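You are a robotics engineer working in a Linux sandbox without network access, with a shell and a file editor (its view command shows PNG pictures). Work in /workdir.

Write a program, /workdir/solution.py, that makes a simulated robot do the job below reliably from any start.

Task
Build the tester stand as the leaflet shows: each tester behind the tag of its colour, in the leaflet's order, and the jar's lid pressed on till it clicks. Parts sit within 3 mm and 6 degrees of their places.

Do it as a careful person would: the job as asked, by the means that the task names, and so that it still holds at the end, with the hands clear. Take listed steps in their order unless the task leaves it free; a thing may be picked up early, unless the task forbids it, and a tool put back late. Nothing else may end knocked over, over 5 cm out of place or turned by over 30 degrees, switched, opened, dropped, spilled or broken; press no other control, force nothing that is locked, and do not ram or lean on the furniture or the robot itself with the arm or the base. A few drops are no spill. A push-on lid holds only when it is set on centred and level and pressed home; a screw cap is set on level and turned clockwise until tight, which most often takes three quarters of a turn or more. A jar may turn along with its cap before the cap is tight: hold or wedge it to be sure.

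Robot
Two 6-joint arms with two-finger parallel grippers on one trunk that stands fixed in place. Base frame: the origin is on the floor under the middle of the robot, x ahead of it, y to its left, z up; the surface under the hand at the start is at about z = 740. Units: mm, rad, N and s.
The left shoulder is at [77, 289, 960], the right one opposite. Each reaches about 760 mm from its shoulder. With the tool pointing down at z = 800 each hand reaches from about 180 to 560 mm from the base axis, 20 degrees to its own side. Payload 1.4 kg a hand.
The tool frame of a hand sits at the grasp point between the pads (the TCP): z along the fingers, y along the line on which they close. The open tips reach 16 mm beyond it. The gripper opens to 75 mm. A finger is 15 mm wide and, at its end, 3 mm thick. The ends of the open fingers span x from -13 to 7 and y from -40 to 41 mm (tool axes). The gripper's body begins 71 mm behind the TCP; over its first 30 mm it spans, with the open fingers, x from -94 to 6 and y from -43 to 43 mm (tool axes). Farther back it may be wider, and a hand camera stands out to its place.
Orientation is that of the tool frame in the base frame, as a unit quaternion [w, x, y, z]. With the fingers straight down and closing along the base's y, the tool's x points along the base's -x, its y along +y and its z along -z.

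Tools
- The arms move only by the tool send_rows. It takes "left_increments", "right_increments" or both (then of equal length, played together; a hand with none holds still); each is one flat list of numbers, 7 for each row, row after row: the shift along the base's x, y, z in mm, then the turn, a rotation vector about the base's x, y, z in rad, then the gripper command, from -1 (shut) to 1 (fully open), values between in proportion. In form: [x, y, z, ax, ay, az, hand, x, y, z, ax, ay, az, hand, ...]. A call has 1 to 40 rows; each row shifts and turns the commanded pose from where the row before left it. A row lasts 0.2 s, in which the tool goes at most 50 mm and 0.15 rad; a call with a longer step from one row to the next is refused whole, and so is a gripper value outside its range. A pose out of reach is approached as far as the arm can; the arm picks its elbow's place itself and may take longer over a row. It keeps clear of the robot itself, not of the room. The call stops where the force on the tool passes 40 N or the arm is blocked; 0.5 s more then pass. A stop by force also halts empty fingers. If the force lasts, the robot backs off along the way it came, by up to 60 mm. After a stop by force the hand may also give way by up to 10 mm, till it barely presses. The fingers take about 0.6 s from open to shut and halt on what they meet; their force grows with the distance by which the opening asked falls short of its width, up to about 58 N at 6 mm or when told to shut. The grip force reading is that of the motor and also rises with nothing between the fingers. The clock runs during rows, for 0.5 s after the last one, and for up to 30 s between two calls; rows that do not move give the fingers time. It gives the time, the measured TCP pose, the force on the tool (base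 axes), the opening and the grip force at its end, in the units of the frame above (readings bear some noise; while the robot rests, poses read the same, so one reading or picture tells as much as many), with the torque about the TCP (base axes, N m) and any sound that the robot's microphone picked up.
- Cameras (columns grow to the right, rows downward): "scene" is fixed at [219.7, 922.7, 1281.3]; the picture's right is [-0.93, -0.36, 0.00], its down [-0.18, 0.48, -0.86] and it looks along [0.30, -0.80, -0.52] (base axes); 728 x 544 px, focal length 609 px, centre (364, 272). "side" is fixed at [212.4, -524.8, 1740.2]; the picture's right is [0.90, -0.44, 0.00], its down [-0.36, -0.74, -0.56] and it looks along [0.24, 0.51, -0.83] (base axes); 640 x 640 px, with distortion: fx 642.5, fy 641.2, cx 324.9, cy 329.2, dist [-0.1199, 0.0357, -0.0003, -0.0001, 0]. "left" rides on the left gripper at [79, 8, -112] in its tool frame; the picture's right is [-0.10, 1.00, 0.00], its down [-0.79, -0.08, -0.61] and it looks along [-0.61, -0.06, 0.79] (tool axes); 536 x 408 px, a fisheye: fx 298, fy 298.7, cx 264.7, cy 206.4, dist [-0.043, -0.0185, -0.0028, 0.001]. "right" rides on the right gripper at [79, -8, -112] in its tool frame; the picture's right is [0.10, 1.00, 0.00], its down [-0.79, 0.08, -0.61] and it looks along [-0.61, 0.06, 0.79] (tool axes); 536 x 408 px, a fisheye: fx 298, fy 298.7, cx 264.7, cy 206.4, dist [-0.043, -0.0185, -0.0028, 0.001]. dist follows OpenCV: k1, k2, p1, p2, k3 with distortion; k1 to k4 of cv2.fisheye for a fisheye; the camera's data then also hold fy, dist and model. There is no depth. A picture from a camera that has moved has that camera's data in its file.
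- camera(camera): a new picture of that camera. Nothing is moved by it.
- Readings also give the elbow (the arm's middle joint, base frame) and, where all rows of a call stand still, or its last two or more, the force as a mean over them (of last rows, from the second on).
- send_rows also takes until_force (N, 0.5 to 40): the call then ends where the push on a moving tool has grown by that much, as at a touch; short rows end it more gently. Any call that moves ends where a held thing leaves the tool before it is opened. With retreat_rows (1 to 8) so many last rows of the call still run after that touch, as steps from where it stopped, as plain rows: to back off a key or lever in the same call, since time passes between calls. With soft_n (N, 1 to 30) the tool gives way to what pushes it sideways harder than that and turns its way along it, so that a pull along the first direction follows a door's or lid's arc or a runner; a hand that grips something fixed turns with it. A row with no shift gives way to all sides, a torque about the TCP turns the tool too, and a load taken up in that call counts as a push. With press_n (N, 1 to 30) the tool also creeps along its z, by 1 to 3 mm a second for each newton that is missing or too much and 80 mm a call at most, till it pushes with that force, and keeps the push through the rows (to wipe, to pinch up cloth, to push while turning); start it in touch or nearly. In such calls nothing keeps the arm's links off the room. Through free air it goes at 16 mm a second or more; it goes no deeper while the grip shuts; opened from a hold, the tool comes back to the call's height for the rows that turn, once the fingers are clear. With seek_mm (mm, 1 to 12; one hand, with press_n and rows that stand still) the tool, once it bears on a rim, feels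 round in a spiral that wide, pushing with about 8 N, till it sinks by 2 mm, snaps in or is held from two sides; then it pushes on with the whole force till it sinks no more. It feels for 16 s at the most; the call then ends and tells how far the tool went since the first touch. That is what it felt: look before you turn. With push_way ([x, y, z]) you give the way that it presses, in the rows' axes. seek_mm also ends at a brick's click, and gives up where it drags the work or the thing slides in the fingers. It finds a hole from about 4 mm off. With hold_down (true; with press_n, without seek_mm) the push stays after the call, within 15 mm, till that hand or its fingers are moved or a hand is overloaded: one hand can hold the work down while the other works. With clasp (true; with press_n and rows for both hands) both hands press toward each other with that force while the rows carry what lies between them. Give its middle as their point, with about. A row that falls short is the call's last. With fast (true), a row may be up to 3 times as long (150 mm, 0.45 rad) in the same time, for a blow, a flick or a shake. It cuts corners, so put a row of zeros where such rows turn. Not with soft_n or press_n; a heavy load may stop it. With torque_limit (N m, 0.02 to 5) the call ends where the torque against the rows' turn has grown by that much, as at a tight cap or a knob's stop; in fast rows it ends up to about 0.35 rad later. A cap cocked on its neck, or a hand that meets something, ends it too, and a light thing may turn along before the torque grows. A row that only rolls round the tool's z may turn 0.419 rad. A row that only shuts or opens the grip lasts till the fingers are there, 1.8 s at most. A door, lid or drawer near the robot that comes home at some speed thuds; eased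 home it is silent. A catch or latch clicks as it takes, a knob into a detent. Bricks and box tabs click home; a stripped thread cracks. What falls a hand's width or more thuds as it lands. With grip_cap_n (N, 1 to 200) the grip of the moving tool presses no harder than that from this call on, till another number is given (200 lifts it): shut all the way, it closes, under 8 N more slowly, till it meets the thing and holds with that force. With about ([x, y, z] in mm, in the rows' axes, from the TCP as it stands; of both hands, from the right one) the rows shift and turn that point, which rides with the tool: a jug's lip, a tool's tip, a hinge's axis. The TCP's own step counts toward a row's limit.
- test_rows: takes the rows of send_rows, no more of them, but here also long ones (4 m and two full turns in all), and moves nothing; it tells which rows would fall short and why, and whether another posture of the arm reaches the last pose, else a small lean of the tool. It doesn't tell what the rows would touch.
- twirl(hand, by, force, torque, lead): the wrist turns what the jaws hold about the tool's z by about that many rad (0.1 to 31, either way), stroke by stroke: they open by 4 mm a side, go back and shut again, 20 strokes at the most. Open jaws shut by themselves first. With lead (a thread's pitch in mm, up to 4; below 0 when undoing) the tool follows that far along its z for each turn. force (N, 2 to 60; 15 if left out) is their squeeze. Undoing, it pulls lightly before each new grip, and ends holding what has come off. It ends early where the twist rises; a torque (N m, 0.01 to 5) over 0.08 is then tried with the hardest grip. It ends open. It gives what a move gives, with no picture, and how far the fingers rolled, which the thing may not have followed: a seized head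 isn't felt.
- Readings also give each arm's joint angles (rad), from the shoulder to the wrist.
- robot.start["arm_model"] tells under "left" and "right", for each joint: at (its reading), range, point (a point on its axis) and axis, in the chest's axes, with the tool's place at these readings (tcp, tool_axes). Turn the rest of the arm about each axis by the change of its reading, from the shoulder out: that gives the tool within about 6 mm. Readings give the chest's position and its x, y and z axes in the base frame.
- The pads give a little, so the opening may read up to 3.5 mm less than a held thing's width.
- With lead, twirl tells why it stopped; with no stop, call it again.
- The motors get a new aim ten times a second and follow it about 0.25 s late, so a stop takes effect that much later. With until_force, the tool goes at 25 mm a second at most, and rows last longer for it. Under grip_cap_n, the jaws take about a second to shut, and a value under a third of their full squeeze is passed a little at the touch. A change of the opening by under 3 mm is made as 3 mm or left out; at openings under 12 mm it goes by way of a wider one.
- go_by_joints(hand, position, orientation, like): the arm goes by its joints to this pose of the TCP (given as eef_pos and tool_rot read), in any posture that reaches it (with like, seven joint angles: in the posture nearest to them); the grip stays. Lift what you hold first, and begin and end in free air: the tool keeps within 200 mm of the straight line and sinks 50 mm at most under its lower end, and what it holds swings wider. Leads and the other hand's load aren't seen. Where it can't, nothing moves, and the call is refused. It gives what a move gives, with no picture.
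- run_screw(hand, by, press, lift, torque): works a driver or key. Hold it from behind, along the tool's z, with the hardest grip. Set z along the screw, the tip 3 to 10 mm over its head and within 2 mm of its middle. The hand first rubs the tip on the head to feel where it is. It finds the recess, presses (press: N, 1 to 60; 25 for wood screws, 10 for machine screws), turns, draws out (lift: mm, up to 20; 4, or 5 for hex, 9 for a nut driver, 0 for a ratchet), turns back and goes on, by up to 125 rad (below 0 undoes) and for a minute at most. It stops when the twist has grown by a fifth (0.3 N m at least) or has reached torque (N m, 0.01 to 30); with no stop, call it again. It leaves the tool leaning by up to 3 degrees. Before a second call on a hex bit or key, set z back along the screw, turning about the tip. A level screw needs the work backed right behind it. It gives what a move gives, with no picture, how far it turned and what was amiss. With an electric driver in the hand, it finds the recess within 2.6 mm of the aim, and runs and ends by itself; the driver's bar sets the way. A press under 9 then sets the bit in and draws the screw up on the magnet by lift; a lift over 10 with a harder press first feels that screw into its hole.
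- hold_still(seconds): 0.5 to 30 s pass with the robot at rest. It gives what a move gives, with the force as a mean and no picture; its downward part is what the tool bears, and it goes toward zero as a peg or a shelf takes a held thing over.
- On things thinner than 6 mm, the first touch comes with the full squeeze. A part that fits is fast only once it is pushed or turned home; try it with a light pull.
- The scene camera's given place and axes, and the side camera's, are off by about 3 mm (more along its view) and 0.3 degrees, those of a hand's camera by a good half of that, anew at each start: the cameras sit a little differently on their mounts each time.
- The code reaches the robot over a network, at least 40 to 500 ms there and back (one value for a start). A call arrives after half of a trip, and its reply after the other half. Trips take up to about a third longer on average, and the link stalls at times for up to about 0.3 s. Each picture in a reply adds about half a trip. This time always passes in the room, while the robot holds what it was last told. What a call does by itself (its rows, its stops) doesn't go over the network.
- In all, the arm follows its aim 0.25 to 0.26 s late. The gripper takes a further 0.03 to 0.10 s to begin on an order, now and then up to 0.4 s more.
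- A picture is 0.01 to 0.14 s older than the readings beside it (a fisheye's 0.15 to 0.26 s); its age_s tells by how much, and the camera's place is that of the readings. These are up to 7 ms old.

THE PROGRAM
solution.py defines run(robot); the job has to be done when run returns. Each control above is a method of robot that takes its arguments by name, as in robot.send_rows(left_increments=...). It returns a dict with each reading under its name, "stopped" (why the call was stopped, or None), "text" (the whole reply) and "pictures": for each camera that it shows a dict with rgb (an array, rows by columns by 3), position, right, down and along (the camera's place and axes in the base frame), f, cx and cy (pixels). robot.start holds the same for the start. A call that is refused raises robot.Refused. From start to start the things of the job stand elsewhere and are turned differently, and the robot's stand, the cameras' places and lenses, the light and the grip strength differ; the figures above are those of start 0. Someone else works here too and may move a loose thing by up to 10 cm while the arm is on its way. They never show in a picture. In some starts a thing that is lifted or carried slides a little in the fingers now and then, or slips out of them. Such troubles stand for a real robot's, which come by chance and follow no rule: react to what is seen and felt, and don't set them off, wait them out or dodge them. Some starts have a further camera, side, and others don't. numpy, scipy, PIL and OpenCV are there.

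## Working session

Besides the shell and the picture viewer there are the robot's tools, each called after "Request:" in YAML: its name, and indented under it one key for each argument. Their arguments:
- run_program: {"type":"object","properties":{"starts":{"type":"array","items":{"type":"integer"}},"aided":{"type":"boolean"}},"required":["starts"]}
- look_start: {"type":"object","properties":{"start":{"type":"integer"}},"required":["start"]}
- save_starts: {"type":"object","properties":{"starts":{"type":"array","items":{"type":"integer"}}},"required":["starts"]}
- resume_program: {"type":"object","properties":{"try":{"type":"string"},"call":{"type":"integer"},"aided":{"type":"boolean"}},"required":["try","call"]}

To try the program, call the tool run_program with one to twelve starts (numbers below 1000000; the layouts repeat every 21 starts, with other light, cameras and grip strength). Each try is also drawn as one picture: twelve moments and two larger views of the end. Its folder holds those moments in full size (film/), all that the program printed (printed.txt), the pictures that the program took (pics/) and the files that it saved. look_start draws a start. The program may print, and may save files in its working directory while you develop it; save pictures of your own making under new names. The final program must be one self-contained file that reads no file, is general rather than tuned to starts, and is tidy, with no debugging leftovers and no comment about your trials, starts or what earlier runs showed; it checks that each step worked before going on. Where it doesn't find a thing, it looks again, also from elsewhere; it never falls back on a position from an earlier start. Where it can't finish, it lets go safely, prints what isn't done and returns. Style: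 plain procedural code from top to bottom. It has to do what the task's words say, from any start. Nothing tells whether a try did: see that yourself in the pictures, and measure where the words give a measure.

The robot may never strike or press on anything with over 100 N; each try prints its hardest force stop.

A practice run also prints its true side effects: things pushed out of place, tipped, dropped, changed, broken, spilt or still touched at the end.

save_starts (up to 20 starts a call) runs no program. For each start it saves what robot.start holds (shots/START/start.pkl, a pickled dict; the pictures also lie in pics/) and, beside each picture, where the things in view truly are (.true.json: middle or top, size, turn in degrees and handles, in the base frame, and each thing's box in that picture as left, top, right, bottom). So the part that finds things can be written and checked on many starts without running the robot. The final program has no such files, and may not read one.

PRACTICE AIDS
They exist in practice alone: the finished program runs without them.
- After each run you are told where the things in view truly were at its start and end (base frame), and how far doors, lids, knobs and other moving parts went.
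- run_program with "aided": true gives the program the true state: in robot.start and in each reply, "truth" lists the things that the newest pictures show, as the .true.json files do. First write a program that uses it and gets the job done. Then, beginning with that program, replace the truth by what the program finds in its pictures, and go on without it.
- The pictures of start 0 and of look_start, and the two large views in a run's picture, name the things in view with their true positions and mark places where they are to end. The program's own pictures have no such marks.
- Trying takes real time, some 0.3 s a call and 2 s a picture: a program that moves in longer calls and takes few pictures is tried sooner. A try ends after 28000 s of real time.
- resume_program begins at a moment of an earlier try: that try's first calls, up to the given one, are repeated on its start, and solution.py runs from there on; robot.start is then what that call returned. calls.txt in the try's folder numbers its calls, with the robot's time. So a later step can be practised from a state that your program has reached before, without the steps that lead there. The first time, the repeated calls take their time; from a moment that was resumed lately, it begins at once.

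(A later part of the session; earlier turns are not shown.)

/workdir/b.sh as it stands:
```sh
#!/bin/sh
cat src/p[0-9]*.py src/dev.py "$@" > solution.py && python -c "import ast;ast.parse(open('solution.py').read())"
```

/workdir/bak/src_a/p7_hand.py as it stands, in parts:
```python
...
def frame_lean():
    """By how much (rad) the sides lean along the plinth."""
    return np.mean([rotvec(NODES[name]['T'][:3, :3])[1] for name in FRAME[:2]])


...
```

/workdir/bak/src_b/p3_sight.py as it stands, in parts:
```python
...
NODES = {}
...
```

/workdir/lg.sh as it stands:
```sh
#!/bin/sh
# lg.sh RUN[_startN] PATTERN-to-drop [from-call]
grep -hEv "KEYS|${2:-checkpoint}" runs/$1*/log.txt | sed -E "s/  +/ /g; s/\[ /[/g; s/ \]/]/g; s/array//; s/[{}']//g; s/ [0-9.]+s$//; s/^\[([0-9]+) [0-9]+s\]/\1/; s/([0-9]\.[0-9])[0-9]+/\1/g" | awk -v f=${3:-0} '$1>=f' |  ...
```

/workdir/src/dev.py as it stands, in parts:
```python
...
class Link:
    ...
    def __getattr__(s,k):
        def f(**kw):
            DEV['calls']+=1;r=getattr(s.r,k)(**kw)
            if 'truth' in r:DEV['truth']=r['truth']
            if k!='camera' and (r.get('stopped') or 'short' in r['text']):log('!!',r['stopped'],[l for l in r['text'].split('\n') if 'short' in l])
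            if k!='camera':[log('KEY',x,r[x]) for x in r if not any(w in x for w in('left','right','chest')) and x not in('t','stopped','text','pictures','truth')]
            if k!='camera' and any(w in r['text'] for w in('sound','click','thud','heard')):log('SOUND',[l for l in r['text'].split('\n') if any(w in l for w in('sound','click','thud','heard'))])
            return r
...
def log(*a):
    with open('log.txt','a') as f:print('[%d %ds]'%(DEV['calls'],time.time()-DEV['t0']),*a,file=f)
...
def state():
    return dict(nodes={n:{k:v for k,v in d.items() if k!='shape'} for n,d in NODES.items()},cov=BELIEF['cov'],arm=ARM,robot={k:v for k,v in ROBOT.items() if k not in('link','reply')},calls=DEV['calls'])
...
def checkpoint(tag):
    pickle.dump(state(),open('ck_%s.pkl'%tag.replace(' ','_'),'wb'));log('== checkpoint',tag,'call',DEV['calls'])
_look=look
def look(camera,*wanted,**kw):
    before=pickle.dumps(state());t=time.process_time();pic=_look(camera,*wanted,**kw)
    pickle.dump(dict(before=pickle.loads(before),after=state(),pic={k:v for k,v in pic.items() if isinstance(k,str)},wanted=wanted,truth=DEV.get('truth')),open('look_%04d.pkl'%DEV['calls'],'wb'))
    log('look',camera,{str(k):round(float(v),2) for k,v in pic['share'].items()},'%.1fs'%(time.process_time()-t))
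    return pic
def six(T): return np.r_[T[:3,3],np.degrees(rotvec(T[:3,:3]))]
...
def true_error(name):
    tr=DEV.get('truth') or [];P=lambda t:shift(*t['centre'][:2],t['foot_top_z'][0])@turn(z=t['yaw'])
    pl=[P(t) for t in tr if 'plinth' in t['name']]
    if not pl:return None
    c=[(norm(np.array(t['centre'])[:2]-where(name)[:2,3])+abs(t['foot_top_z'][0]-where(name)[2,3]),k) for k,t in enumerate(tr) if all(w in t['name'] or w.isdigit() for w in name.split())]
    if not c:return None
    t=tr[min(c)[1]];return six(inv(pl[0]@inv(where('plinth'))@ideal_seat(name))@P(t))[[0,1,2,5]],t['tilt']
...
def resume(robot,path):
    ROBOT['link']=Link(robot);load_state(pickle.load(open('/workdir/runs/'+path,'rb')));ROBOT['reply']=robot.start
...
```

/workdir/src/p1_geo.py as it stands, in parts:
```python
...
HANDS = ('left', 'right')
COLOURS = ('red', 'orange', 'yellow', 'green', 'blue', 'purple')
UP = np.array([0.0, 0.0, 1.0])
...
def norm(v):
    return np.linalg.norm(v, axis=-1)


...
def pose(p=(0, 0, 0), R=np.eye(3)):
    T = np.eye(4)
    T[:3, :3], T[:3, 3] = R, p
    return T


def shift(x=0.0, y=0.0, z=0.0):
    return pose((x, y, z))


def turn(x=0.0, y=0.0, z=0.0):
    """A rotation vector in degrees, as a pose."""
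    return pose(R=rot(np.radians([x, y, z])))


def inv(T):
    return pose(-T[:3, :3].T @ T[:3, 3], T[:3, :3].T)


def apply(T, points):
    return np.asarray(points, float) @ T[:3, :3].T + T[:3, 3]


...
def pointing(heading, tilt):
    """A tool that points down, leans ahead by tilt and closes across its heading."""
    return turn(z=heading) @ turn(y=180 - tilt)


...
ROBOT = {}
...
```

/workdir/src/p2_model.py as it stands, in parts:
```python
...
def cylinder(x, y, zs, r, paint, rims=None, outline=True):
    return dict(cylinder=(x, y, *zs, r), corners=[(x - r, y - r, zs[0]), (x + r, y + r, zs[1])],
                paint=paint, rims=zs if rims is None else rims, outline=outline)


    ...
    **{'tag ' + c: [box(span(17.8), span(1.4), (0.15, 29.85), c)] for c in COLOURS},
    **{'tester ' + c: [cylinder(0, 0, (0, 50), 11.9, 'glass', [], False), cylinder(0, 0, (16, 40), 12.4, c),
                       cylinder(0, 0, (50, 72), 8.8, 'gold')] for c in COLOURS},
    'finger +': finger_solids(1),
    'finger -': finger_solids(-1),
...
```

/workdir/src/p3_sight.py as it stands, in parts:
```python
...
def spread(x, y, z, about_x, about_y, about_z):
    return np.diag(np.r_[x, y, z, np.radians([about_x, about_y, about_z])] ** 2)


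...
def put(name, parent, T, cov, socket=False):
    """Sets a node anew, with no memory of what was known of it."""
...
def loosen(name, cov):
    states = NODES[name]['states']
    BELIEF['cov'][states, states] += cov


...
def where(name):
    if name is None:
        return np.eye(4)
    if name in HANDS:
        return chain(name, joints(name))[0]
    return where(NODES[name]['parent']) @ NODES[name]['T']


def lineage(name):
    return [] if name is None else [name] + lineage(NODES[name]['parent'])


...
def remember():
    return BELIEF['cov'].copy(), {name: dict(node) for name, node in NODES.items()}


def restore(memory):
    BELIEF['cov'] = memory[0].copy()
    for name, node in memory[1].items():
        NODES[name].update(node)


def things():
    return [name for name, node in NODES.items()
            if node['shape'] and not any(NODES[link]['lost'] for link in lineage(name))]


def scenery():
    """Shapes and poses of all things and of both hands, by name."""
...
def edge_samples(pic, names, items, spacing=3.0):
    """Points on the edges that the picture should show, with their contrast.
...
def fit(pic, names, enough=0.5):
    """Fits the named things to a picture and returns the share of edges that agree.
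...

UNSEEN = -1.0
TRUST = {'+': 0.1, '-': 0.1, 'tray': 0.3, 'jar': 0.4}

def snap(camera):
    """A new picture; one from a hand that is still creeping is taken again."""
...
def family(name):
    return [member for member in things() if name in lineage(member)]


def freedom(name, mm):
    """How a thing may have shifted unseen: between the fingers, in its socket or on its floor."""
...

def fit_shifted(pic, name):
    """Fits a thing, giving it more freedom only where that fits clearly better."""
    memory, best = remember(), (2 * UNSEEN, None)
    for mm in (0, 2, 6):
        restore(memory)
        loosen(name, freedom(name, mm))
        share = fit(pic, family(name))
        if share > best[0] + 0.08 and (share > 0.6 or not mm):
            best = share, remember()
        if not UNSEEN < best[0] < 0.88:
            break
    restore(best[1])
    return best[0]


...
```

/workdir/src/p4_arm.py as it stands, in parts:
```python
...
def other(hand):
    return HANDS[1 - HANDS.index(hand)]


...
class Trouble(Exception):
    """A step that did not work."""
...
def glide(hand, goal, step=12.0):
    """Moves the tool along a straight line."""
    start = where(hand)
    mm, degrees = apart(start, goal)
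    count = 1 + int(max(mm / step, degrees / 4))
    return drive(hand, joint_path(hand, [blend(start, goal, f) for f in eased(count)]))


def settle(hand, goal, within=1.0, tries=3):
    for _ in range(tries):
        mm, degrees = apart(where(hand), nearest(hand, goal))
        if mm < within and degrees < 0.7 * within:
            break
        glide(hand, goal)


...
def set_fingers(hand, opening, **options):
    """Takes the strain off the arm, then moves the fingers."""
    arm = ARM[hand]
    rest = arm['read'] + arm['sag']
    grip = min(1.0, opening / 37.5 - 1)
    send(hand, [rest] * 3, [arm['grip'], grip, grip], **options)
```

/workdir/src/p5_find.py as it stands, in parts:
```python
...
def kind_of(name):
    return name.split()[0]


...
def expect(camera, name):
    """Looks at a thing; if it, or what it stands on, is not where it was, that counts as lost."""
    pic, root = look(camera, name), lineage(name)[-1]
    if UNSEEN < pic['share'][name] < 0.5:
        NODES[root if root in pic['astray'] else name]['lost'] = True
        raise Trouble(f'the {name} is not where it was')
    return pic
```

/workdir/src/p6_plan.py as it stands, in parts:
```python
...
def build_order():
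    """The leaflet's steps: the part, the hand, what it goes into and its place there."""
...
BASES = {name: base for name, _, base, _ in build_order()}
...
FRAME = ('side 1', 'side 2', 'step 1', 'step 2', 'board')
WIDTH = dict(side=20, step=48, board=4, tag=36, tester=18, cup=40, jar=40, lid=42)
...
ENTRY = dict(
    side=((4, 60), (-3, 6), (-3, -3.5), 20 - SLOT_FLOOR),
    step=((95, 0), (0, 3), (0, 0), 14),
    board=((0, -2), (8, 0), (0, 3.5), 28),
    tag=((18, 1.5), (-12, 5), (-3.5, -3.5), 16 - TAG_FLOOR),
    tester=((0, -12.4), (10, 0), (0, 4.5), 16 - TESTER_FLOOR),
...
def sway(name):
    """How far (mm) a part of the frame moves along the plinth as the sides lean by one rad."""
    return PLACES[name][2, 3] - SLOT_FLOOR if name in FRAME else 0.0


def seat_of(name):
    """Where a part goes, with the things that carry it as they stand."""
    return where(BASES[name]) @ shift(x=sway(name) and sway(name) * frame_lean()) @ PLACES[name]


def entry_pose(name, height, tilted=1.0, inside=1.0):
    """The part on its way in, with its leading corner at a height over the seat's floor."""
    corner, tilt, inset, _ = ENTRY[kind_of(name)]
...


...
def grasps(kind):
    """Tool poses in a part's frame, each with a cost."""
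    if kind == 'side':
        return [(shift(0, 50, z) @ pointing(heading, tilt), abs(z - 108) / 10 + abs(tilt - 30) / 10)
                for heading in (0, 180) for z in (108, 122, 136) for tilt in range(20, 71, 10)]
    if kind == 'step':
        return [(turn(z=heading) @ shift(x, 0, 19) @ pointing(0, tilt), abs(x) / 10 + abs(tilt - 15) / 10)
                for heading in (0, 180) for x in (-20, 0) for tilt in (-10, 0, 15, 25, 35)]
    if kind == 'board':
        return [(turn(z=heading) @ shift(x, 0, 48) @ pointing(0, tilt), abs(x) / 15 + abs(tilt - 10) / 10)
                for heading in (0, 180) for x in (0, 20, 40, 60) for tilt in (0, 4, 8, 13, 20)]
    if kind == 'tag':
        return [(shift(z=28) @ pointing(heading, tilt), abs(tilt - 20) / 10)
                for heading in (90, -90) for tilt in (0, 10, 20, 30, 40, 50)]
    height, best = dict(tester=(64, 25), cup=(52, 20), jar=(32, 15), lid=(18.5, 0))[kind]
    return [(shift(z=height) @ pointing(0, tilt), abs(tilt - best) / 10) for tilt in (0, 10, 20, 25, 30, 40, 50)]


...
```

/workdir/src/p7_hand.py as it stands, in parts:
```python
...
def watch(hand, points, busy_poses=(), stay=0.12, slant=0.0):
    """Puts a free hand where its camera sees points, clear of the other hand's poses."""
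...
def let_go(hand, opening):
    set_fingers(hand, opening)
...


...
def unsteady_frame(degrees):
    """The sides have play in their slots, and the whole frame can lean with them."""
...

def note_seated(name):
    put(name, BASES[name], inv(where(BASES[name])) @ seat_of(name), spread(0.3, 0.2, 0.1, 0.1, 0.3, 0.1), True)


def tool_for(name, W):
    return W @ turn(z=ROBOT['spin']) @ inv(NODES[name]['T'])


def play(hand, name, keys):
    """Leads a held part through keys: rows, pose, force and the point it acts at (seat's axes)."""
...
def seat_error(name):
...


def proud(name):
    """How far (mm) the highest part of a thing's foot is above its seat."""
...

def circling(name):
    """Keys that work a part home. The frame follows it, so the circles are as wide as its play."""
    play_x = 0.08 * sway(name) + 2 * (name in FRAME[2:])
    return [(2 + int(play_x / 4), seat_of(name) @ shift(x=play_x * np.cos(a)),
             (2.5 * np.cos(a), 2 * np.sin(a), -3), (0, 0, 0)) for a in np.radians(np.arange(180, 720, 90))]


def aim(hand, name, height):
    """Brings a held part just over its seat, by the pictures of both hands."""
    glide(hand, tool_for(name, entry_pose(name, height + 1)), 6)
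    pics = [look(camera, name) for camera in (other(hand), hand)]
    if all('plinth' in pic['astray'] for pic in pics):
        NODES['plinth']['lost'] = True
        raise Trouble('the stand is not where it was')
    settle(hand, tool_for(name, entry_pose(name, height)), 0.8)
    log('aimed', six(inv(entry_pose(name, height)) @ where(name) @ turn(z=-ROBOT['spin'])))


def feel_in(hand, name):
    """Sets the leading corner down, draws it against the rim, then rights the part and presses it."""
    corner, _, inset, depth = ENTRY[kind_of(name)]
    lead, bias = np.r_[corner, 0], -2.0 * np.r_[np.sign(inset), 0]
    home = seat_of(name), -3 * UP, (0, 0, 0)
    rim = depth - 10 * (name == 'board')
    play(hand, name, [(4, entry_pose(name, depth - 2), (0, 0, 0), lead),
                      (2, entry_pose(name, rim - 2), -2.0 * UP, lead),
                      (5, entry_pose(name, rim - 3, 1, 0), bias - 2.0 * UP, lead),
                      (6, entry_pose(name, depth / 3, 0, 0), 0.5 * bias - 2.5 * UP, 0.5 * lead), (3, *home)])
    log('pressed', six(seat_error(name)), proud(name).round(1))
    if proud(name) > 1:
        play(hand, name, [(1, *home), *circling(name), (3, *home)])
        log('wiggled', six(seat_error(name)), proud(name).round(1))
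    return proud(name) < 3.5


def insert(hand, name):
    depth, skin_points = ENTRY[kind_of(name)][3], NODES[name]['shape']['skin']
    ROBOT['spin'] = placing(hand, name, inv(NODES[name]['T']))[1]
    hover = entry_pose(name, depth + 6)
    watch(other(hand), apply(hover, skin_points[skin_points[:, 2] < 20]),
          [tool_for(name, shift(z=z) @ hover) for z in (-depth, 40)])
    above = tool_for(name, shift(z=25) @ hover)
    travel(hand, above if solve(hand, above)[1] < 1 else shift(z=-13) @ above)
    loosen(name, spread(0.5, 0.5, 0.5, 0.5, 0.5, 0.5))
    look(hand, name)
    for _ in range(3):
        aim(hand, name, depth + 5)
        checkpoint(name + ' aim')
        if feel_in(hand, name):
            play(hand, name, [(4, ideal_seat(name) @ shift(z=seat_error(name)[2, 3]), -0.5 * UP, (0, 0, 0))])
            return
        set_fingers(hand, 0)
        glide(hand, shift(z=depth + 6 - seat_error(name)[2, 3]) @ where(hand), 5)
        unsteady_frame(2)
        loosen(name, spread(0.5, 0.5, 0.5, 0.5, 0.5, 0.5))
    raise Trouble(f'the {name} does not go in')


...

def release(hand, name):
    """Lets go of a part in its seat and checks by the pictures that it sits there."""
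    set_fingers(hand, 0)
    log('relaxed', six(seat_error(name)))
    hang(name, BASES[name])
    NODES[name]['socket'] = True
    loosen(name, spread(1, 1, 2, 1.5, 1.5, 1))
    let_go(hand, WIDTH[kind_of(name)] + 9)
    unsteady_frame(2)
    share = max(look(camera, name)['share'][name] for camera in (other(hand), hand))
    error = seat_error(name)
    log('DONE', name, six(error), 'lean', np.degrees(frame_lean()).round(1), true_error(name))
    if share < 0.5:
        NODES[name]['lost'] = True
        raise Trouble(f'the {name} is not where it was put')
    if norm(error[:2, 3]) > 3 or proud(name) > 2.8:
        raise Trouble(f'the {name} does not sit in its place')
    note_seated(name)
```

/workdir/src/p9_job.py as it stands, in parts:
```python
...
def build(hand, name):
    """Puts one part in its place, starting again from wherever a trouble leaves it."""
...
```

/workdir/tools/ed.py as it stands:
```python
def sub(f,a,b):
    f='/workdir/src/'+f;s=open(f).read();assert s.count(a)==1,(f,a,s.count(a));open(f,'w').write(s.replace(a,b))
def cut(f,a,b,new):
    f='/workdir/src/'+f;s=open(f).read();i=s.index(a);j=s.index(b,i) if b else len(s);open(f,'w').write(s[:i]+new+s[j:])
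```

```bash
cd /workdir && cat > /tmp/e2.py <<'EOF'
exec(open('/workdir/tools/ed.py').read())
cut('p2_model.py',"    **{'tester ' + c:","    'finger +'","""    **{'tester ' + c: [cylinder(0, 0, (0, 47), 12, 'glass', [], False), cylinder(0, 0, (17, 41.5), 12.4, c, []),
                       cylinder(0, 0, (50, 72), 8.6, 'gold')] for c in COLOURS},
""")
sub('p6_plan.py',"""    height, best = dict(tester=(64, 25), cup=(52, 20), jar=(32, 15), lid=(18.5, 0))[kind]
""","""    if kind == 'tester':
        return [(shift(z=69 - tilt / 12) @ pointing(0, tilt), abs(tilt - 25) / 10) for tilt in range(0, 51, 10)]
    height, best = dict(cup=(52, 20), jar=(32, 15), lid=(18.5, 0))[kind]
""")
cut('p3_sight.py',"def fit_shifted","def look",'''def fit_shifted(pic, name, shifts):
    """Fits a thing, giving it more freedom (mm) only where that fits clearly better."""
    memory, best = remember(), (2 * UNSEEN, None)
    for mm in shifts:
        restore(memory)
        loosen(name, freedom(name, mm))
        share = fit(pic, family(name))
        if not mm or share > max(best[0] + 0.13, 0.68):
            best = share, remember()
        if not UNSEEN < best[0] < 0.82:
            break
    restore(best[1])
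    return best[0]


''')
cut('p3_sight.py',"def look",None,'''def look(camera, wanted=None, shifts=(0,)):
    """Takes a picture and fits the known things to it, largest group first, then the wanted one."""
    pic, items, shares = snap(camera), scenery(), {}
    for name in things():
        loosen(name, spread(0.03, 0.03, 0.003, 0.001, 0.001, 0.02))
    groups = {root: [name for name in family(root) if name != wanted] for root in things()
              if NODES[root]['parent'] is None and root != wanted}
    sizes = {root: edge_samples(pic, names, items)['sure'].sum() for root, names in groups.items()}
    roots = [root for root in sorted(sizes, key=sizes.get, reverse=True) if sizes[root] > 15]
    for enough in (0.6, 0.5):
        shares = {root: fit(pic, groups[root], enough) for root in roots}
        if not shares or max(shares.values()) > enough or camera not in HANDS:
            break
        loosen(camera, np.eye(6) * 0.012 ** 2)
    pic['astray'] = [root for root in roots if UNSEEN < shares[root] < 0.4 and sizes[root] > 50]
    pic['share'] = shares
    if wanted:
        shares[wanted] = fit_shifted(pic, wanted, shifts)
    return pic
''')
sub('p3_sight.py',"UNSEEN = -1.0\n","UNSEEN, SHIFTS = -1.0, (0, 2, 6)\n")
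sub('p5_find.py',"pic, root = look(camera, name), lineage(name)[-1]","pic, root = look(camera, name, SHIFTS), lineage(name)[-1]")
sub('dev.py',"""def look(camera,*wanted,**kw):
    before=pickle.dumps(state());t=time.process_time();pic=_look(camera,*wanted,**kw)""","""def look(camera,*wanted,**kw):
    before=pickle.dumps(state());t=time.process_time();pic=_look(camera,*wanted,**kw)""")
cut('p7_hand.py',"def aim(","def insert",'''def aim(hand, name, height):
    """Brings a held part just over its seat, by the pictures of both hands."""
    glide(hand, tool_for(name, entry_pose(name, height + 1)), 6)
    pics = [look(hand, name, SHIFTS), look(other(hand), name)]
    if all('plinth' in pic['astray'] for pic in pics):
        NODES['plinth']['lost'] = True
        raise Trouble('the stand is not where it was')
    settle(hand, tool_for(name, entry_pose(name, height)), 0.8)
    log('aimed', six(inv(entry_pose(name, height)) @ where(name) @ turn(z=-ROBOT['spin'])))


def feel_in(hand, name):
    """Sets the leading corner down, draws it against the rim, then rights the part and presses it."""
    corner, _, inset, depth = ENTRY[kind_of(name)]
    lead, bias = np.r_[corner, 0], -2.0 * np.r_[np.sign(inset), 0]
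    home = seat_of(name), -3 * UP, (0, 0, 0)
    rim = depth - 10 * (name == 'board')
    keys = [(4, entry_pose(name, depth - 2), (0, 0, 0), lead), (2, entry_pose(name, rim - 2), -2.0 * UP, lead)]
    if kind_of(name) == 'tag':
        give = pose(where('plinth')[:3, 0] * frame_play(BASES[name]))
        keys += [(4, entry_pose(name, rim - 3, 1, (1, 0)), (0, 2, -2), lead),
                 (3, entry_pose(name, rim - 4, (0.4, 1), (1, 0)), (0, 1, -2), lead),
                 (6, give @ entry_pose(name, rim - 4, (0.3, 1), 0), (3.5, 0.5, -1.5), lead),
                 (5, give @ entry_pose(name, depth / 3, 0, 0), (2, 0, -2.5), 0.5 * lead)]
    else:
        keys += [(5, entry_pose(name, rim - 3, 1, 0), bias - 2.0 * UP, lead),
                 (6, entry_pose(name, depth / 3, 0, 0), 0.5 * bias - 2.5 * UP, 0.5 * lead)]
    play(hand, name, keys + [(3, *home)])
    log('pressed', six(seat_error(name)), proud(name).round(1))
    if proud(name) > 1 and (kind_of(name) != 'tag' or abs(seat_error(name)[1, 3]) < 4):
        play(hand, name, [(1, *home), *circling(name), (3, *home)])
        log('wiggled', six(seat_error(name)), proud(name).round(1))
    return proud(name) < 3.5


''')
sub('p7_hand.py',"""    play_x = 0.08 * sway(name) + 2 * (name in FRAME[2:])
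""","""    play_x = frame_play(name) + 2 * (name in FRAME[2:])
""")
sub('p6_plan.py',"def seat_of(name):",'''def frame_play(name):
    return 0.08 * sway(name)


def seat_of(name):''')
sub('p7_hand.py',"""    look(hand, name)
    for _ in range(3):""","""    look(hand, name, SHIFTS)
    for _ in range(3):""")
EOF
python /tmp/e2.py && grep -n "wanted" tools/*.py | head; cat > dev/r6.py <<'EOF'
def run(robot):
    resume(robot,'020_start10/ck_board.pkl')
    try:
        for name,hand,_,_ in build_order()[5:]:
            build(hand,name);checkpoint(name)
    except Trouble as e:log('GAVE UP',e)
EOF
./b.sh dev/r6.py
```

```text
tools/relook.py:10:    ROBOT['link']=L();return _look(cam,*d['wanted']),d
tools/t11.py:3:    d=getlook(run,call);pic=dict(d['pic']);name=d['wanted'][0];T0=NODES[name]['T'].copy()
tools/t18.py:4:    a=a.split(':');pic,d=relook(glob.glob(f'/workdir/runs/{sys.argv[1]}*/look_{int(a[0]):04d}.pkl')[0]);name=(a[1] if len(a)>1 and a[1] else d['wanted'][0]).replace('_',' ')
tools/t30.py:5:    d=getlook('020_start10',c);pic=dict(d['pic']);n=d['wanted'][0];W=where(n);C=where(pic['node']);e=apply(inv(W),C[:3,3]);a0=np.arctan2(e[1],e[0])
tools/vl.py:17:        a=a.split(':');d=getlook(sys.argv[1],a[0]);name=(a[1] if len(a)>1 and a[1] else d['wanted'][0]).replace('_',' ')
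tools/vr.py:5:    a=a.split(':');pic,d=relook(glob.glob(f'/workdir/runs/{sys.argv[1]}*/look_{int(a[0]):04d}.pkl')[0]);name=(a[1] if len(a)>1 and a[1] else d['wanted'][0]).replace('_',' ')
```

```bash
cd /workdir && cat > /tmp/e3.py <<'EOF'
exec(open('/workdir/tools/ed.py').read())
cut('p7_hand.py',"def note_seated","def tool_for",'''def note_seated(name):
    """Puts a part in its seat, with the play that it has there."""
    wobble = dict(tag=2.0, tester=1.5, cup=1.0, jar=1.0).get(kind_of(name), 0.2)
    put(name, BASES[name], inv(where(BASES[name])) @ seat_of(name),
        spread(0.4, 0.3, 0.1, wobble, 0.3 + wobble / 2, 0.3), True)


''')
cut('p7_hand.py',"def release",None,'''def sits(hand, name):
    """Whether the pictures show a part in its seat. A doubt has to hold from a second place."""
    for again in (False, True):
        if again:
            watch(hand, apply(seat_of(name), NODES[name]['shape']['skin']), stay=-1, slant=0.5)
        note_seated(name)
        unsteady_frame(2)
        shares = look(other(hand), name)['share'][name], look(hand, name, SHIFTS)['share'][name]
        log('DONE', name, six(seat_error(name)), 'lean', np.degrees(frame_lean()).round(1), true_error(name))
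        if max(shares) > 0.58 and norm(seat_error(name)[:2, 3]) < 3 and proud(name) < 2.8:
            return True
    NODES[name]['lost'] = max(shares) <= 0.58
    return False


def release(hand, name):
    set_fingers(hand, 0)
    log('relaxed', six(seat_error(name)))
    note_seated(name)
    let_go(hand, WIDTH[kind_of(name)] + 9)
    if not sits(hand, name):
        raise Trouble(f'the {name} does not sit in its place')
''')
EOF
python /tmp/e3.py && ./b.sh dev/r6.py
```

```text
(no output)
```

Request:
resume_program:
  try: "020_start10"
  call: 201
  aided: true

```text
start 10: the program ran to its end; ended at 1344 s after 557 calls; force stops 1, the hardest at 40 N; side effects: ts lid is still touched; picture: runs/021_start10/film.png
truly, at the start (base frame, mm): pink stone plinth middle [485.0, 118.0, 750.0], turned -2.0 degrees; stepped side middle [621.0, 481.0, 825.0], turned 2.0 degrees; stepped side middle [664.0, 483.0, 825.0], turned 2.0 degrees; wooden step middle [441.0, 419.0, 754.0], turned -88.0 degrees; wooden step middle [516.0, 422.0, 754.0], turned -88.0 degrees; name board middle [578.0, 425.0, 778.0], turned -88.0 degrees; red scent tag middle [469.0, -136.0, 763.0], turned -91.0 degrees; red tester middle [582.0, -208.0, 784.0], turned -91.0 degrees; orange scent tag middle [467.0, -276.0, 763.0], turned -91.0 degrees; orange tester middle [643.0, -139.0, 784.0], turned -91.0 degrees; yellow scent tag middle [429.0, -135.0, 763.0], turned -91.0 degrees; yellow tester middle [642.0, -209.0, 784.0], turned -91.0 degrees; green scent tag middle [468.0, -206.0, 763.0], turned -91.0 degrees; green tester middle [581.0, -278.0, 784.0], turned -91.0 degrees; blue scent tag middle [427.0, -275.0, 763.0], turned -91.0 degrees; blue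 tester middle [641.0, -279.0, 784.0], turned -91.0 degrees
truly, at the end (base frame, mm): pink stone plinth middle [392.0, 105.0, 750.0], turned -37.0 degrees; stepped side middle [484.0, 71.0, 825.0], turned -37.0 degrees; stepped side middle [332.0, 184.0, 825.0], turned -37.0 degrees; wooden step middle [417.0, 140.0, 832.0], turned -36.0 degrees; wooden step middle [387.0, 99.0, 798.0], turned -37.0 degrees; name board middle [437.0, 168.0, 905.0], turned -37.0 degrees; red scent tag middle [361.0, 161.0, 846.0], turned -36.0 degrees; red tester middle [375.0, 180.0, 864.0], turned -45.0 degrees; orange scent tag middle [408.0, 127.0, 846.0], turned -36.0 degrees; orange tester middle [421.0, 146.0, 864.0], turned -55.0 degrees; yellow scent tag middle [454.0, 92.0, 846.0], turned -36.0 degrees; yellow tester middle [468.0, 111.0, 864.0], turned -43.0 degrees; green scent tag middle [331.0, 121.0, 812.0], turned -36.0 degrees; green tester middle [344.0, 139.0, 830.0], turned -36.0 degrees; blue scent tag middle [377.0, 86.0, 812.0], turned -37.0 degrees; blue tester middle [391.0, 105.0, 830.0], turned -43.0 degrees
```

```bash
cd /workdir && ./lg.sh 021_start10 "watch|guess|checkpoint|look|relaxed" | head -120
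```

```text
201 PICK tag red [8.7 9.7 9.9] [0. 0. 28.] 50.0
211 shut [0.6 0.6 0.1 0.0 0.1 -0.0] 34.9
222 aimed [1.4 0.3 1.4 0.1 0.1 -0.1]
223 pressed [1.9 0.6 -0.7 -0.1 -0.0 -0.4] -0.7
229 DONE tag red [0.1 -0. 0. 0.1 0.4 -0.0] lean -0.0 (([0.3, -0.1, 0. , 1.]), 0)
229 PICK tag orange [7.9 9.9 8.9] [0. 0. 28.] 50.0
238 shut [-0.1 -0.1 -0.3 -0.1 0.1 0.2] 34.9
247 aimed [-0.7 -0.6 -1.1 -0.0 -0.0 0.0]
248 pressed [3.8 1.1 -0.7 -0.3 -0.3 -0.0] -0.6
254 DONE tag orange [0.2 0.1 -0.0 -1.7 0.3 -0.0] lean -0.1 (([0.3, 1. , 0. , -0.]), 0)
254 PICK tag yellow [8.1 9.7 9.1] [0. 0. 28.] 50.0
263 shut [-0.2 0.8 -0.3 -0.0 -0.2 0.0] 34.9
269 aimed [0.2 -0.5 0.2 -0.1 0.0 0.1]
270 pressed [14.2 5.2 7.8 1.4 -1.2 -1.6] 8.3
278 aimed [1.4 0.7 0.2 0.1 0. -0.1]
279 pressed [2.4 1.0 -1.8 0.0 -0.0 -0.1] -1.9
285 DONE tag yellow [0.2 0.0 -0.0 -1.1 0.4 -0.0] lean -0.0 (([0.9, 1.3, -0. , -0.]), 0)
285 PICK tag green [10.8 9.8 9.9] [0. 0. 28.] 30.0
294 shut [0.2 -0.0 -0.4 0.0 0.1 0.0] 34.9
303 aimed [0.1 -0.0 -1.3 0.0 0. -0.0]
304 pressed [-0.4 0.7 -1.2 -0.2 -0.0 -0.1] -1.2
310 DONE tag green [0.0 0.0 -0.0 -0.9 0.1 -0.0] lean 0.0 (([0.6, 1.2, -0. , 1.]), 0)
310 PICK tag blue [10.3 9.9 9.3] [0. 0. 28.] 30.0
316 shut [2.2 1.0 -0.1 -0.1 0.1 0.0] 34.9
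326 aimed [-0.1 -0.8 -1.4 -0.1 -0.0 0.1]
327 pressed [-0.3 0.3 -0.5 -0.5 0.0 -0.2] -0.5
333 DONE tag blue [0.1 0. 0.0 -0.0 0.1 -0.0] lean -0.1 (([0.4, 1. , -0. , -0.]), 0)
333 PICK tag purple [10.1 9.8 9.1] [0. 0. 28.] 30.0
339 shut [1.4 1.3 -0.4 -0.0 0.1 -0.0] 34.9
346 aimed [-0.1 0.0 0.2 -0.0 0.1 -0.3]
347 pressed [1.5 -0.2 -0.8 -0.3 -0.1 -0.3] -0.8
353 DONE tag purple [0.1 -0.0 0.0 -0.7 0.4 0.0] lean -0.1 None
353 PICK tester red [9.4 10. 9.9] [0. 0. 64.8] 50.0
363 shut [-1.2 -0.9 -0.6 0.0 -0.2 0.0] 16.6
365 !! None ["left hand out of reach, approached as far as the arm can: row 6 (row 6: the arm would meet the robots body; short by 5.0 mm and 0.0 rad)
373 aimed [-0.6 -0.5 -0.5 -0.0 0.0 -0.0]
374 pressed [-0.4 -3.1 -0.6 -0.4 0.1 0.3] -0.6
380 DONE tester red [0.1 0.0 -0.0 -0.5 -0.1 7.3] lean 0.2 (([0.0, 0.2, -0. , -9.]), 0)
380 PICK tester orange [9.4 10. 9.9] [0. 0. 64.8] 50.0
389 shut [-4.1 -1.6 -0.0 0.0 -0.3 0.1] 16.6
398 aimed [0.3 -0.4 -0.1 -0.0 0.0 -0.3]
399 pressed [-1.1 -6.6 -0.7 -1.1 0.0 0.0] -0.5
405 DONE tester orange [0.0 0.0 0.0 -0.5 0.2 18.4] lean 0.1 (([0.0, 1.4 , -0. , -18.]), 0)
405 PICK tester yellow [9.5 10. 10.] [0. 0. 64.8] 50.0
411 shut [-2.8 1.4 -0.0 0.0 -0.2 -0.0] 16.6
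420 aimed [0.2 2.7 1.1 0.5 -0.0 -0.0]
421 pressed [-1.0 -4.4 -0.7 -1.0 0.3 -0.0] -0.5
427 DONE tester yellow [0.1 -0.1 0.0 1.6 0.6 5.8] lean 0.3 (([0.4, 0.3, -0. , -6.]), 0)
427 PICK tester green [11.4 10. 9.9] [0. 0. 66.5] 30.0
436 shut [-2.7 0.8 -0.9 -0.2 0.0 0.1] 16.6
438 !! None ["left hand out of reach, approached as far as the arm can: row 5 (row 5: the arm would meet the robots body; short by 11.0 mm and 0.0 rad
444 aimed [-0.1 0.5 -0.0 0.2 -0.0 0.1]
445 pressed [-0.5 -3.4 0.0 -0.4 0.1 0.1] 0.1
451 DONE tester green [-0.0 0.0 0.0 -0.5 -0.2 -0.5] lean 0.3 (([0.2 , 0.2, 0. , 0.]), 0)
451 PICK tester blue [11.5 10. 10.] [0. 0. 66.5] 30.0
460 shut [-0.3 1.1 -0.4 0. 0.0 0.0] 22.3
462 TROUBLE the fingers missed the tester blue
462 PICK tester blue [11.5 10. 10.] [0. 0. 66.5] 30.0
470 shut [-7.3 -1.1 -4.7 0.0 -1.1 0.1] 16.6
480 aimed [-0.4 2.7 1.4 0.4 -0.0 0.0]
481 pressed [-1.2 -7.1 -0.2 -1.1 0.0 0.0] -0.0
487 DONE tester blue [0.0 0.8 -0.2 -0.7 0.4 5.4] lean 0.2 (([0.8, 0.6, -0. , -6.]), 0)
487 PICK tester purple [11.4 10. 10.] [0. 0. 66.5] 30.0
496 !! stopped in row 2 (right hand): the force on the tool passed its limit at 40 N (the readings are from after the stop); the commanded pose is now
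496 KEY stops so far 1, the hardest at 40 N
496 shut [-3.8 1.6 -2.7 -0.0 -0.3 0.0] 19.4
497 KEY stops so far 1, the hardest at 40 N
498 KEY stops so far 1, the hardest at 40 N
499 KEY stops so far 1, the hardest at 40 N
501 KEY stops so far 1, the hardest at 40 N
504 KEY stops so far 1, the hardest at 40 N
505 KEY stops so far 1, the hardest at 40 N
506 KEY stops so far 1, the hardest at 40 N
506 aimed [-0.2 1.2 0.2 0.2 -0.3 0.0]
507 KEY stops so far 1, the hardest at 40 N
507 pressed [-1.0 -2.2 0.7 -0.3 0.3 0.1] 0.9
508 KEY stops so far 1, the hardest at 40 N
509 KEY stops so far 1, the hardest at 40 N
510 KEY stops so far 1, the hardest at 40 N
511 KEY stops so far 1, the hardest at 40 N
513 DONE tester purple [0.2 -0.1 0.0 0.5 1.2 26.8] lean 0.1 None
513 PICK cup [-3.8 -2.6 -0.8] [0. 0. 52.] 30.0
514 KEY stops so far 1, the hardest at 40 N
516 KEY stops so far 1, the hardest at 40 N
517 KEY stops so far 1, the hardest at 40 N
519 KEY stops so far 1, the hardest at 40 N
520 KEY stops so far 1, the hardest at 40 N
521 KEY stops so far 1, the hardest at 40 N
522 KEY stops so far 1, the hardest at 40 N
523 KEY stops so far 1, the hardest at 40 N
523 shut [-1.5 -0.0 -2.0 0.1 -0.8 -0.] 38.8
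524 KEY stops so far 1, the hardest at 40 N
525 KEY stops so far 1, the hardest at 40 N
526 KEY stops so far 1, the hardest at 40 N
527 KEY stops so far 1, the hardest at 40 N
529 KEY stops so far 1, the hardest at 40 N
532 KEY stops so far 1, the hardest at 40 N
533 KEY stops so far 1, the hardest at 40 N
534 KEY stops so far 1, the hardest at 40 N
534 aimed [2.2 0.0 1.8 -0.2 -0.0 -0.0]
535 KEY stops so far 1, the hardest at 40 N
535 pressed [-0.7 0.9 2.0 0.3 0.8 0.3] 2.3
536 KEY stops so far 1, the hardest at 40 N
536 wiggled [-0.6 1.4 1.8 -0.2 0.4 0.2] 2.0
537 KEY stops so far 1, the hardest at 40 N
538 KEY stops so far 1, the hardest at 40 N
539 KEY stops so far 1, the hardest at 40 N
540 KEY stops so far 1, the hardest at 40 N
542 DONE cup [-0.0 0.0 0.0 -0.3 -0.1 -158.2] lean 0.0 None
542 PICK jar [9.5 10. 10.] [0. 0. 32.] 40.0
543 KEY stops so far 1, the hardest at 40 N
545 KEY stops so far 1, the hardest at 40 N
546 KEY stops so far 1, the hardest at 40 N
548 KEY stops so far 1, the hardest at 40 N
549 KEY stops so far 1, the hardest at 40 N
550 KEY stops so far 1, the hardest at 40 N
551 KEY stops so far 1, the hardest at 40 N
551 shut [1.3 -0.3 -0.2 -0.1 0.4 0.0] 38.6
552 KEY stops so far 1, the hardest at 40 N
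553 KEY stops so far 1, the hardest at 40 N
```

View /workdir/runs/021_start10/film.png

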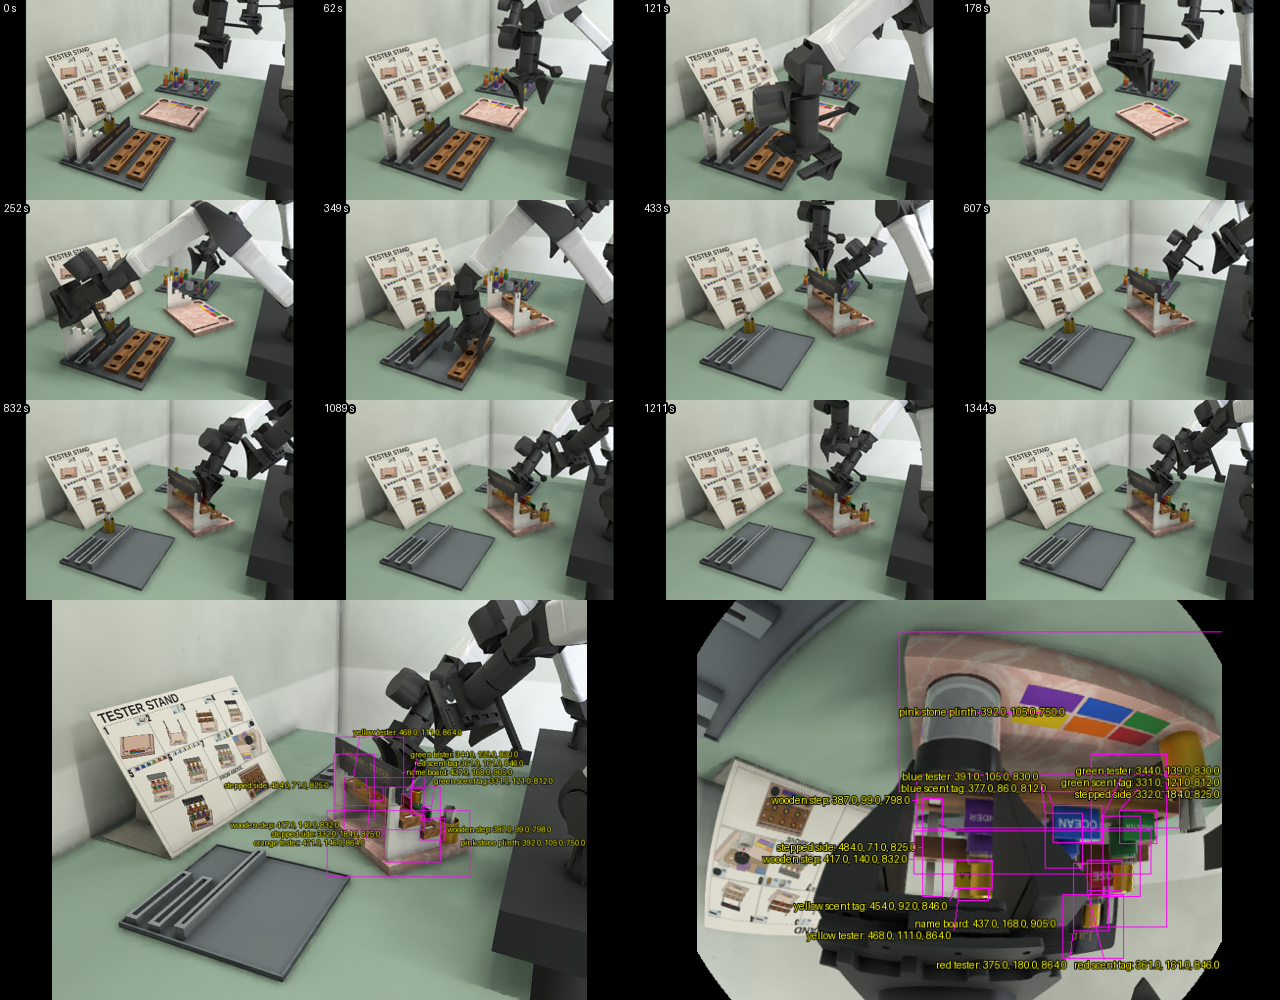

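```bash
cd /workdir && sed -i "s/not in('t','stopped','text','pictures','truth')/not in('t','stopped','text','pictures','truth','stops so far')/" src/dev.py; ./lg.sh 021_start10 "watch|guess|checkpoint|KEY" 487 | awk '$1<500||$1>550' | head -90; grep -h "stopped in" runs/021_start10/log.txt | cut -c1-400; sed -n '/^49[0-7]/p' runs/021_start10/calls.txt | cut -c1-250
```

```text
487 look right plinth: 0.8, left tray: 0.9, tester blue: 0.8
487 DONE tester blue [0.0 0.8 -0.2 -0.7 0.4 5.4] lean 0.2 (([0.8, 0.6, -0. , -6.]), 0)
487 PICK tester purple [11.4 10. 10.] [0. 0. 66.5] 30.0
489 look right right tray: 0.8, plinth: 0.5, left tray: 0.9, tester purple: 0.8
491 look right right tray: 0.9, plinth: 0.6, left tray: 0.8, tester purple: 0.8
496 !! stopped in row 2 (right hand): the force on the tool passed its limit at 40 N (the readings are from after the stop); the commanded pose is now
496 shut [-3.8 1.6 -2.7 -0.0 -0.3 0.0] 19.4
551 shut [1.3 -0.3 -0.2 -0.1 0.4 0.0] 38.6
556 look right plinth: 0.8, right tray: 0.5, jar: 0.9
558 look right plinth: 0.8, right tray: 0.5, jar: 0.9
559 look left plinth: 0.8, right tray: 0.8, left tray: 0.7, jar: 1.0
560 aimed [0.2 -0.2 0.5 0.0 0.0 0.0]
561 pressed [0.3 0.1 -0.1 -0.1 0.0 -0.0] -0.1
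563 relaxed [0.3 0.8 1.4 0.1 -0.0 0.0]
566 look left plinth: 0.8, right tray: 0.8, left tray: 0.7, jar: 0.8
567 look right plinth: 0.8, right tray: 0.5, jar: 0.9
567 DONE jar [-0.2 0.1 0.3 -1.1 1.5 119.0] lean -0.2 None
567 PICK lid [7.8 10. 9.8] [0. 0. 18.5] 40.0
569 look right right tray: 0.7, lid: 0.9
572 look right right tray: 0.7, lid: 0.9
576 shut [0.7 1.1 -0.8 -0.0 0.4 -0.0] 40.8
579 look right plinth: 0.8, right tray: 0.6, lid: 0.9
581 look right plinth: 0.8, right tray: 0.5, lid: 0.7
582 look left plinth: 0.8, right tray: 0.8, left tray: 0.7, lid: 0.9
585 aimed [-0.8 -1.4 -0.4 -0.1 0.1 -0.0]
586 SOUND [heard: snap]
586 pressed [-0.1 -0.7 3.5 -0.3 0.0 -0.1] 3.7
587 wiggled [-0.4 0.0 3.5 0.0 0. 0.2] 3.5
591 look right plinth: 0.8, right tray: 0.4, lid: 0.8
592 look left plinth: 0.8, right tray: 0.8, left tray: 0.7, lid: 0.9
595 aimed [-0.6 -3.1 -0.9 -0.7 0.0 0.0]
596 pressed [1. 0.4 4.2 0.1 0.2 0.0] 4.3
597 wiggled [-0.5 0.8 3.8 0.2 0.0 -0.0] 3.9
601 look right plinth: 0.8, right tray: 0.5, lid: 0.7
602 look left plinth: 0.8, right tray: 0.8, left tray: 0.7, lid: 0.6
604 aimed [-0.1 0.3 -0.2 0. -0.0 -0.1]
605 pressed [0.8 0.2 6.0 0.2 -0.0 -0.0] 6.2
606 wiggled [-0.3 1.7 6.0 0.4 -0.1 -0.0] 6.2
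608 TROUBLE the lid does not go in
611 look right plinth: 0.7, right tray: 0.4, lid: 0.9
613 look right plinth: 0.8, right tray: 0.4, lid: 0.8
614 look left plinth: 0.6, right tray: 0.9, lid: -1.0
615 aimed [-0.6 0.2 0.4 0.0 -0.0 0.3]
616 pressed [-0.3 -1.0 4.4 -0.3 0.0 0.] 4.6
617 wiggled [-0.9 -1.0 4.4 -0.1 0.1 -0.1] 4.5
621 look right plinth: 0.8, right tray: 0.4, lid: 0.8
622 look left plinth: 0.7, right tray: 0.9, lid: -1.0
625 aimed [0.6 1.5 0.9 0.3 -0.1 -0.1]
626 pressed [1.2 0.1 5.6 -0.1 -0.3 -0.0] 5.8
627 wiggled [-0.2 0.3 5.7 0.0 -0.0 -0.3] 5.8
631 look right plinth: 0.8, right tray: 0.4, lid: 0.8
632 look left plinth: 0.7, right tray: 0.9, lid: -1.0
633 aimed [0.0 0.3 0.1 0.0 -0.0 0.0]
634 pressed [1.6 1.4 7.2 0.2 -0.4 -0.3] 7.5
635 wiggled [0.4 1.5 7.3 0.2 -0.2 -0.1] 7.4
637 TROUBLE the lid does not go in
639 look right plinth: 0.8, right tray: 0.4, lid: 0.9
641 look right plinth: 0.8, right tray: 0.4, lid: 0.8
642 look left plinth: 0.7, right tray: 0.9, lid: -1.0
643 aimed [0.0 -0.0 0.1 -0.3 0.0 0.1]
644 pressed [0.2 -0.7 4.5 -0.2 -0.3 -0.2] 4.7
645 wiggled [0.0 -0.7 4.4 -0.0 0.0 -0.1] 4.5
649 look right plinth: 0.8, right tray: 0.4, lid: 0.8
650 look left plinth: 0.7, right tray: 0.9, lid: -1.0
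652 aimed [-0.2 0.2 0.2 -0.0 -0.1 -0.1]
653 pressed [0.3 0.2 4.6 0.0 -0.2 -0.3] 4.7
654 wiggled [0.0 0.1 4.5 0.2 -0.0 -0.0] 4.6
658 look right plinth: 0.8, right tray: 0.3, lid: 0.9
659 look left plinth: 0.7, right tray: 0.9, lid: -1.0
662 aimed [0.6 2.9 2.2 0.5 -0.1 0.0]
663 pressed [0.9 6.3 12.9 1.7 -0.5 -0.4] 13.5
664 wiggled [1.0 6.8 12.8 1.8 -0.3 0.3] 13.5
666 TROUBLE the lid does not go in
668 look right plinth: 0.7, right tray: 0.3, lid: 0.9
671 look right plinth: 0.8, right tray: 0.4, lid: 0.7
672 look left plinth: 0.7, right tray: 0.9, lid: -1.0
675 aimed [0.4 1.0 0.9 0.2 -0.1 -0.1]
676 pressed [0.7 -0.3 5.7 -0.1 -0.4 0.] 5.9
677 wiggled [0.3 -0.1 5.6 0.2 0.1 -0.1] 5.8
682 look right plinth: 0.8, right tray: 0.3, lid: 0.8
683 look left plinth: 0.7, right tray: 0.9, lid: -1.0
683 aimed [0.3 0.3 0.1 0.2 -0.2 -0.0]
684 pressed [0.3 -1.1 5.0 -0.2 -0.1 -0.3] 5.1
685 wiggled [-0.3 -0.1 4.7 0.0 -0.2 0.1] 4.8
689 look right plinth: 0.8, right tray: 0.3, lid: 0.8
690 look left plinth: 0.7, right tray: 0.9, lid: -1.0
692 aimed [-0.1 -0.0 0.2 -0.0 -0.1 -0.1]
693 pressed [0.9 -0.2 6.0 0.0 -0.4 -0.0] 6.2
694 wiggled [0.1 0.5 5.8 0.3 -0.1 -0.0] 5.9
696 TROUBLE the lid does not go in
[496 545s] !! stopped in row 2 (right hand): the force on the tool passed its limit at 40 N (the readings are from after the stop); the commanded pose is now the measured one []
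490 899.3 s send_rows
491 899.5 s camera
492 900.7 s send_rows
493 901.8 s send_rows
494 902.6 s send_rows
495 904.2 s send_rows
496 905.3 s send_rows
497 907.2 s send_rows
```

```bash
cd /workdir && S=380 python tools/vl.py 021_start10 567:jar:200 582:jar:130 591:jar:220 592:jar:130; grep -c SOUND runs/021_start10/log.txt; grep -h SOUND runs/0*/log.txt | cut -c1-100 | head -20
```

```text
1
[586 656s] SOUND ['heard: snap']
```

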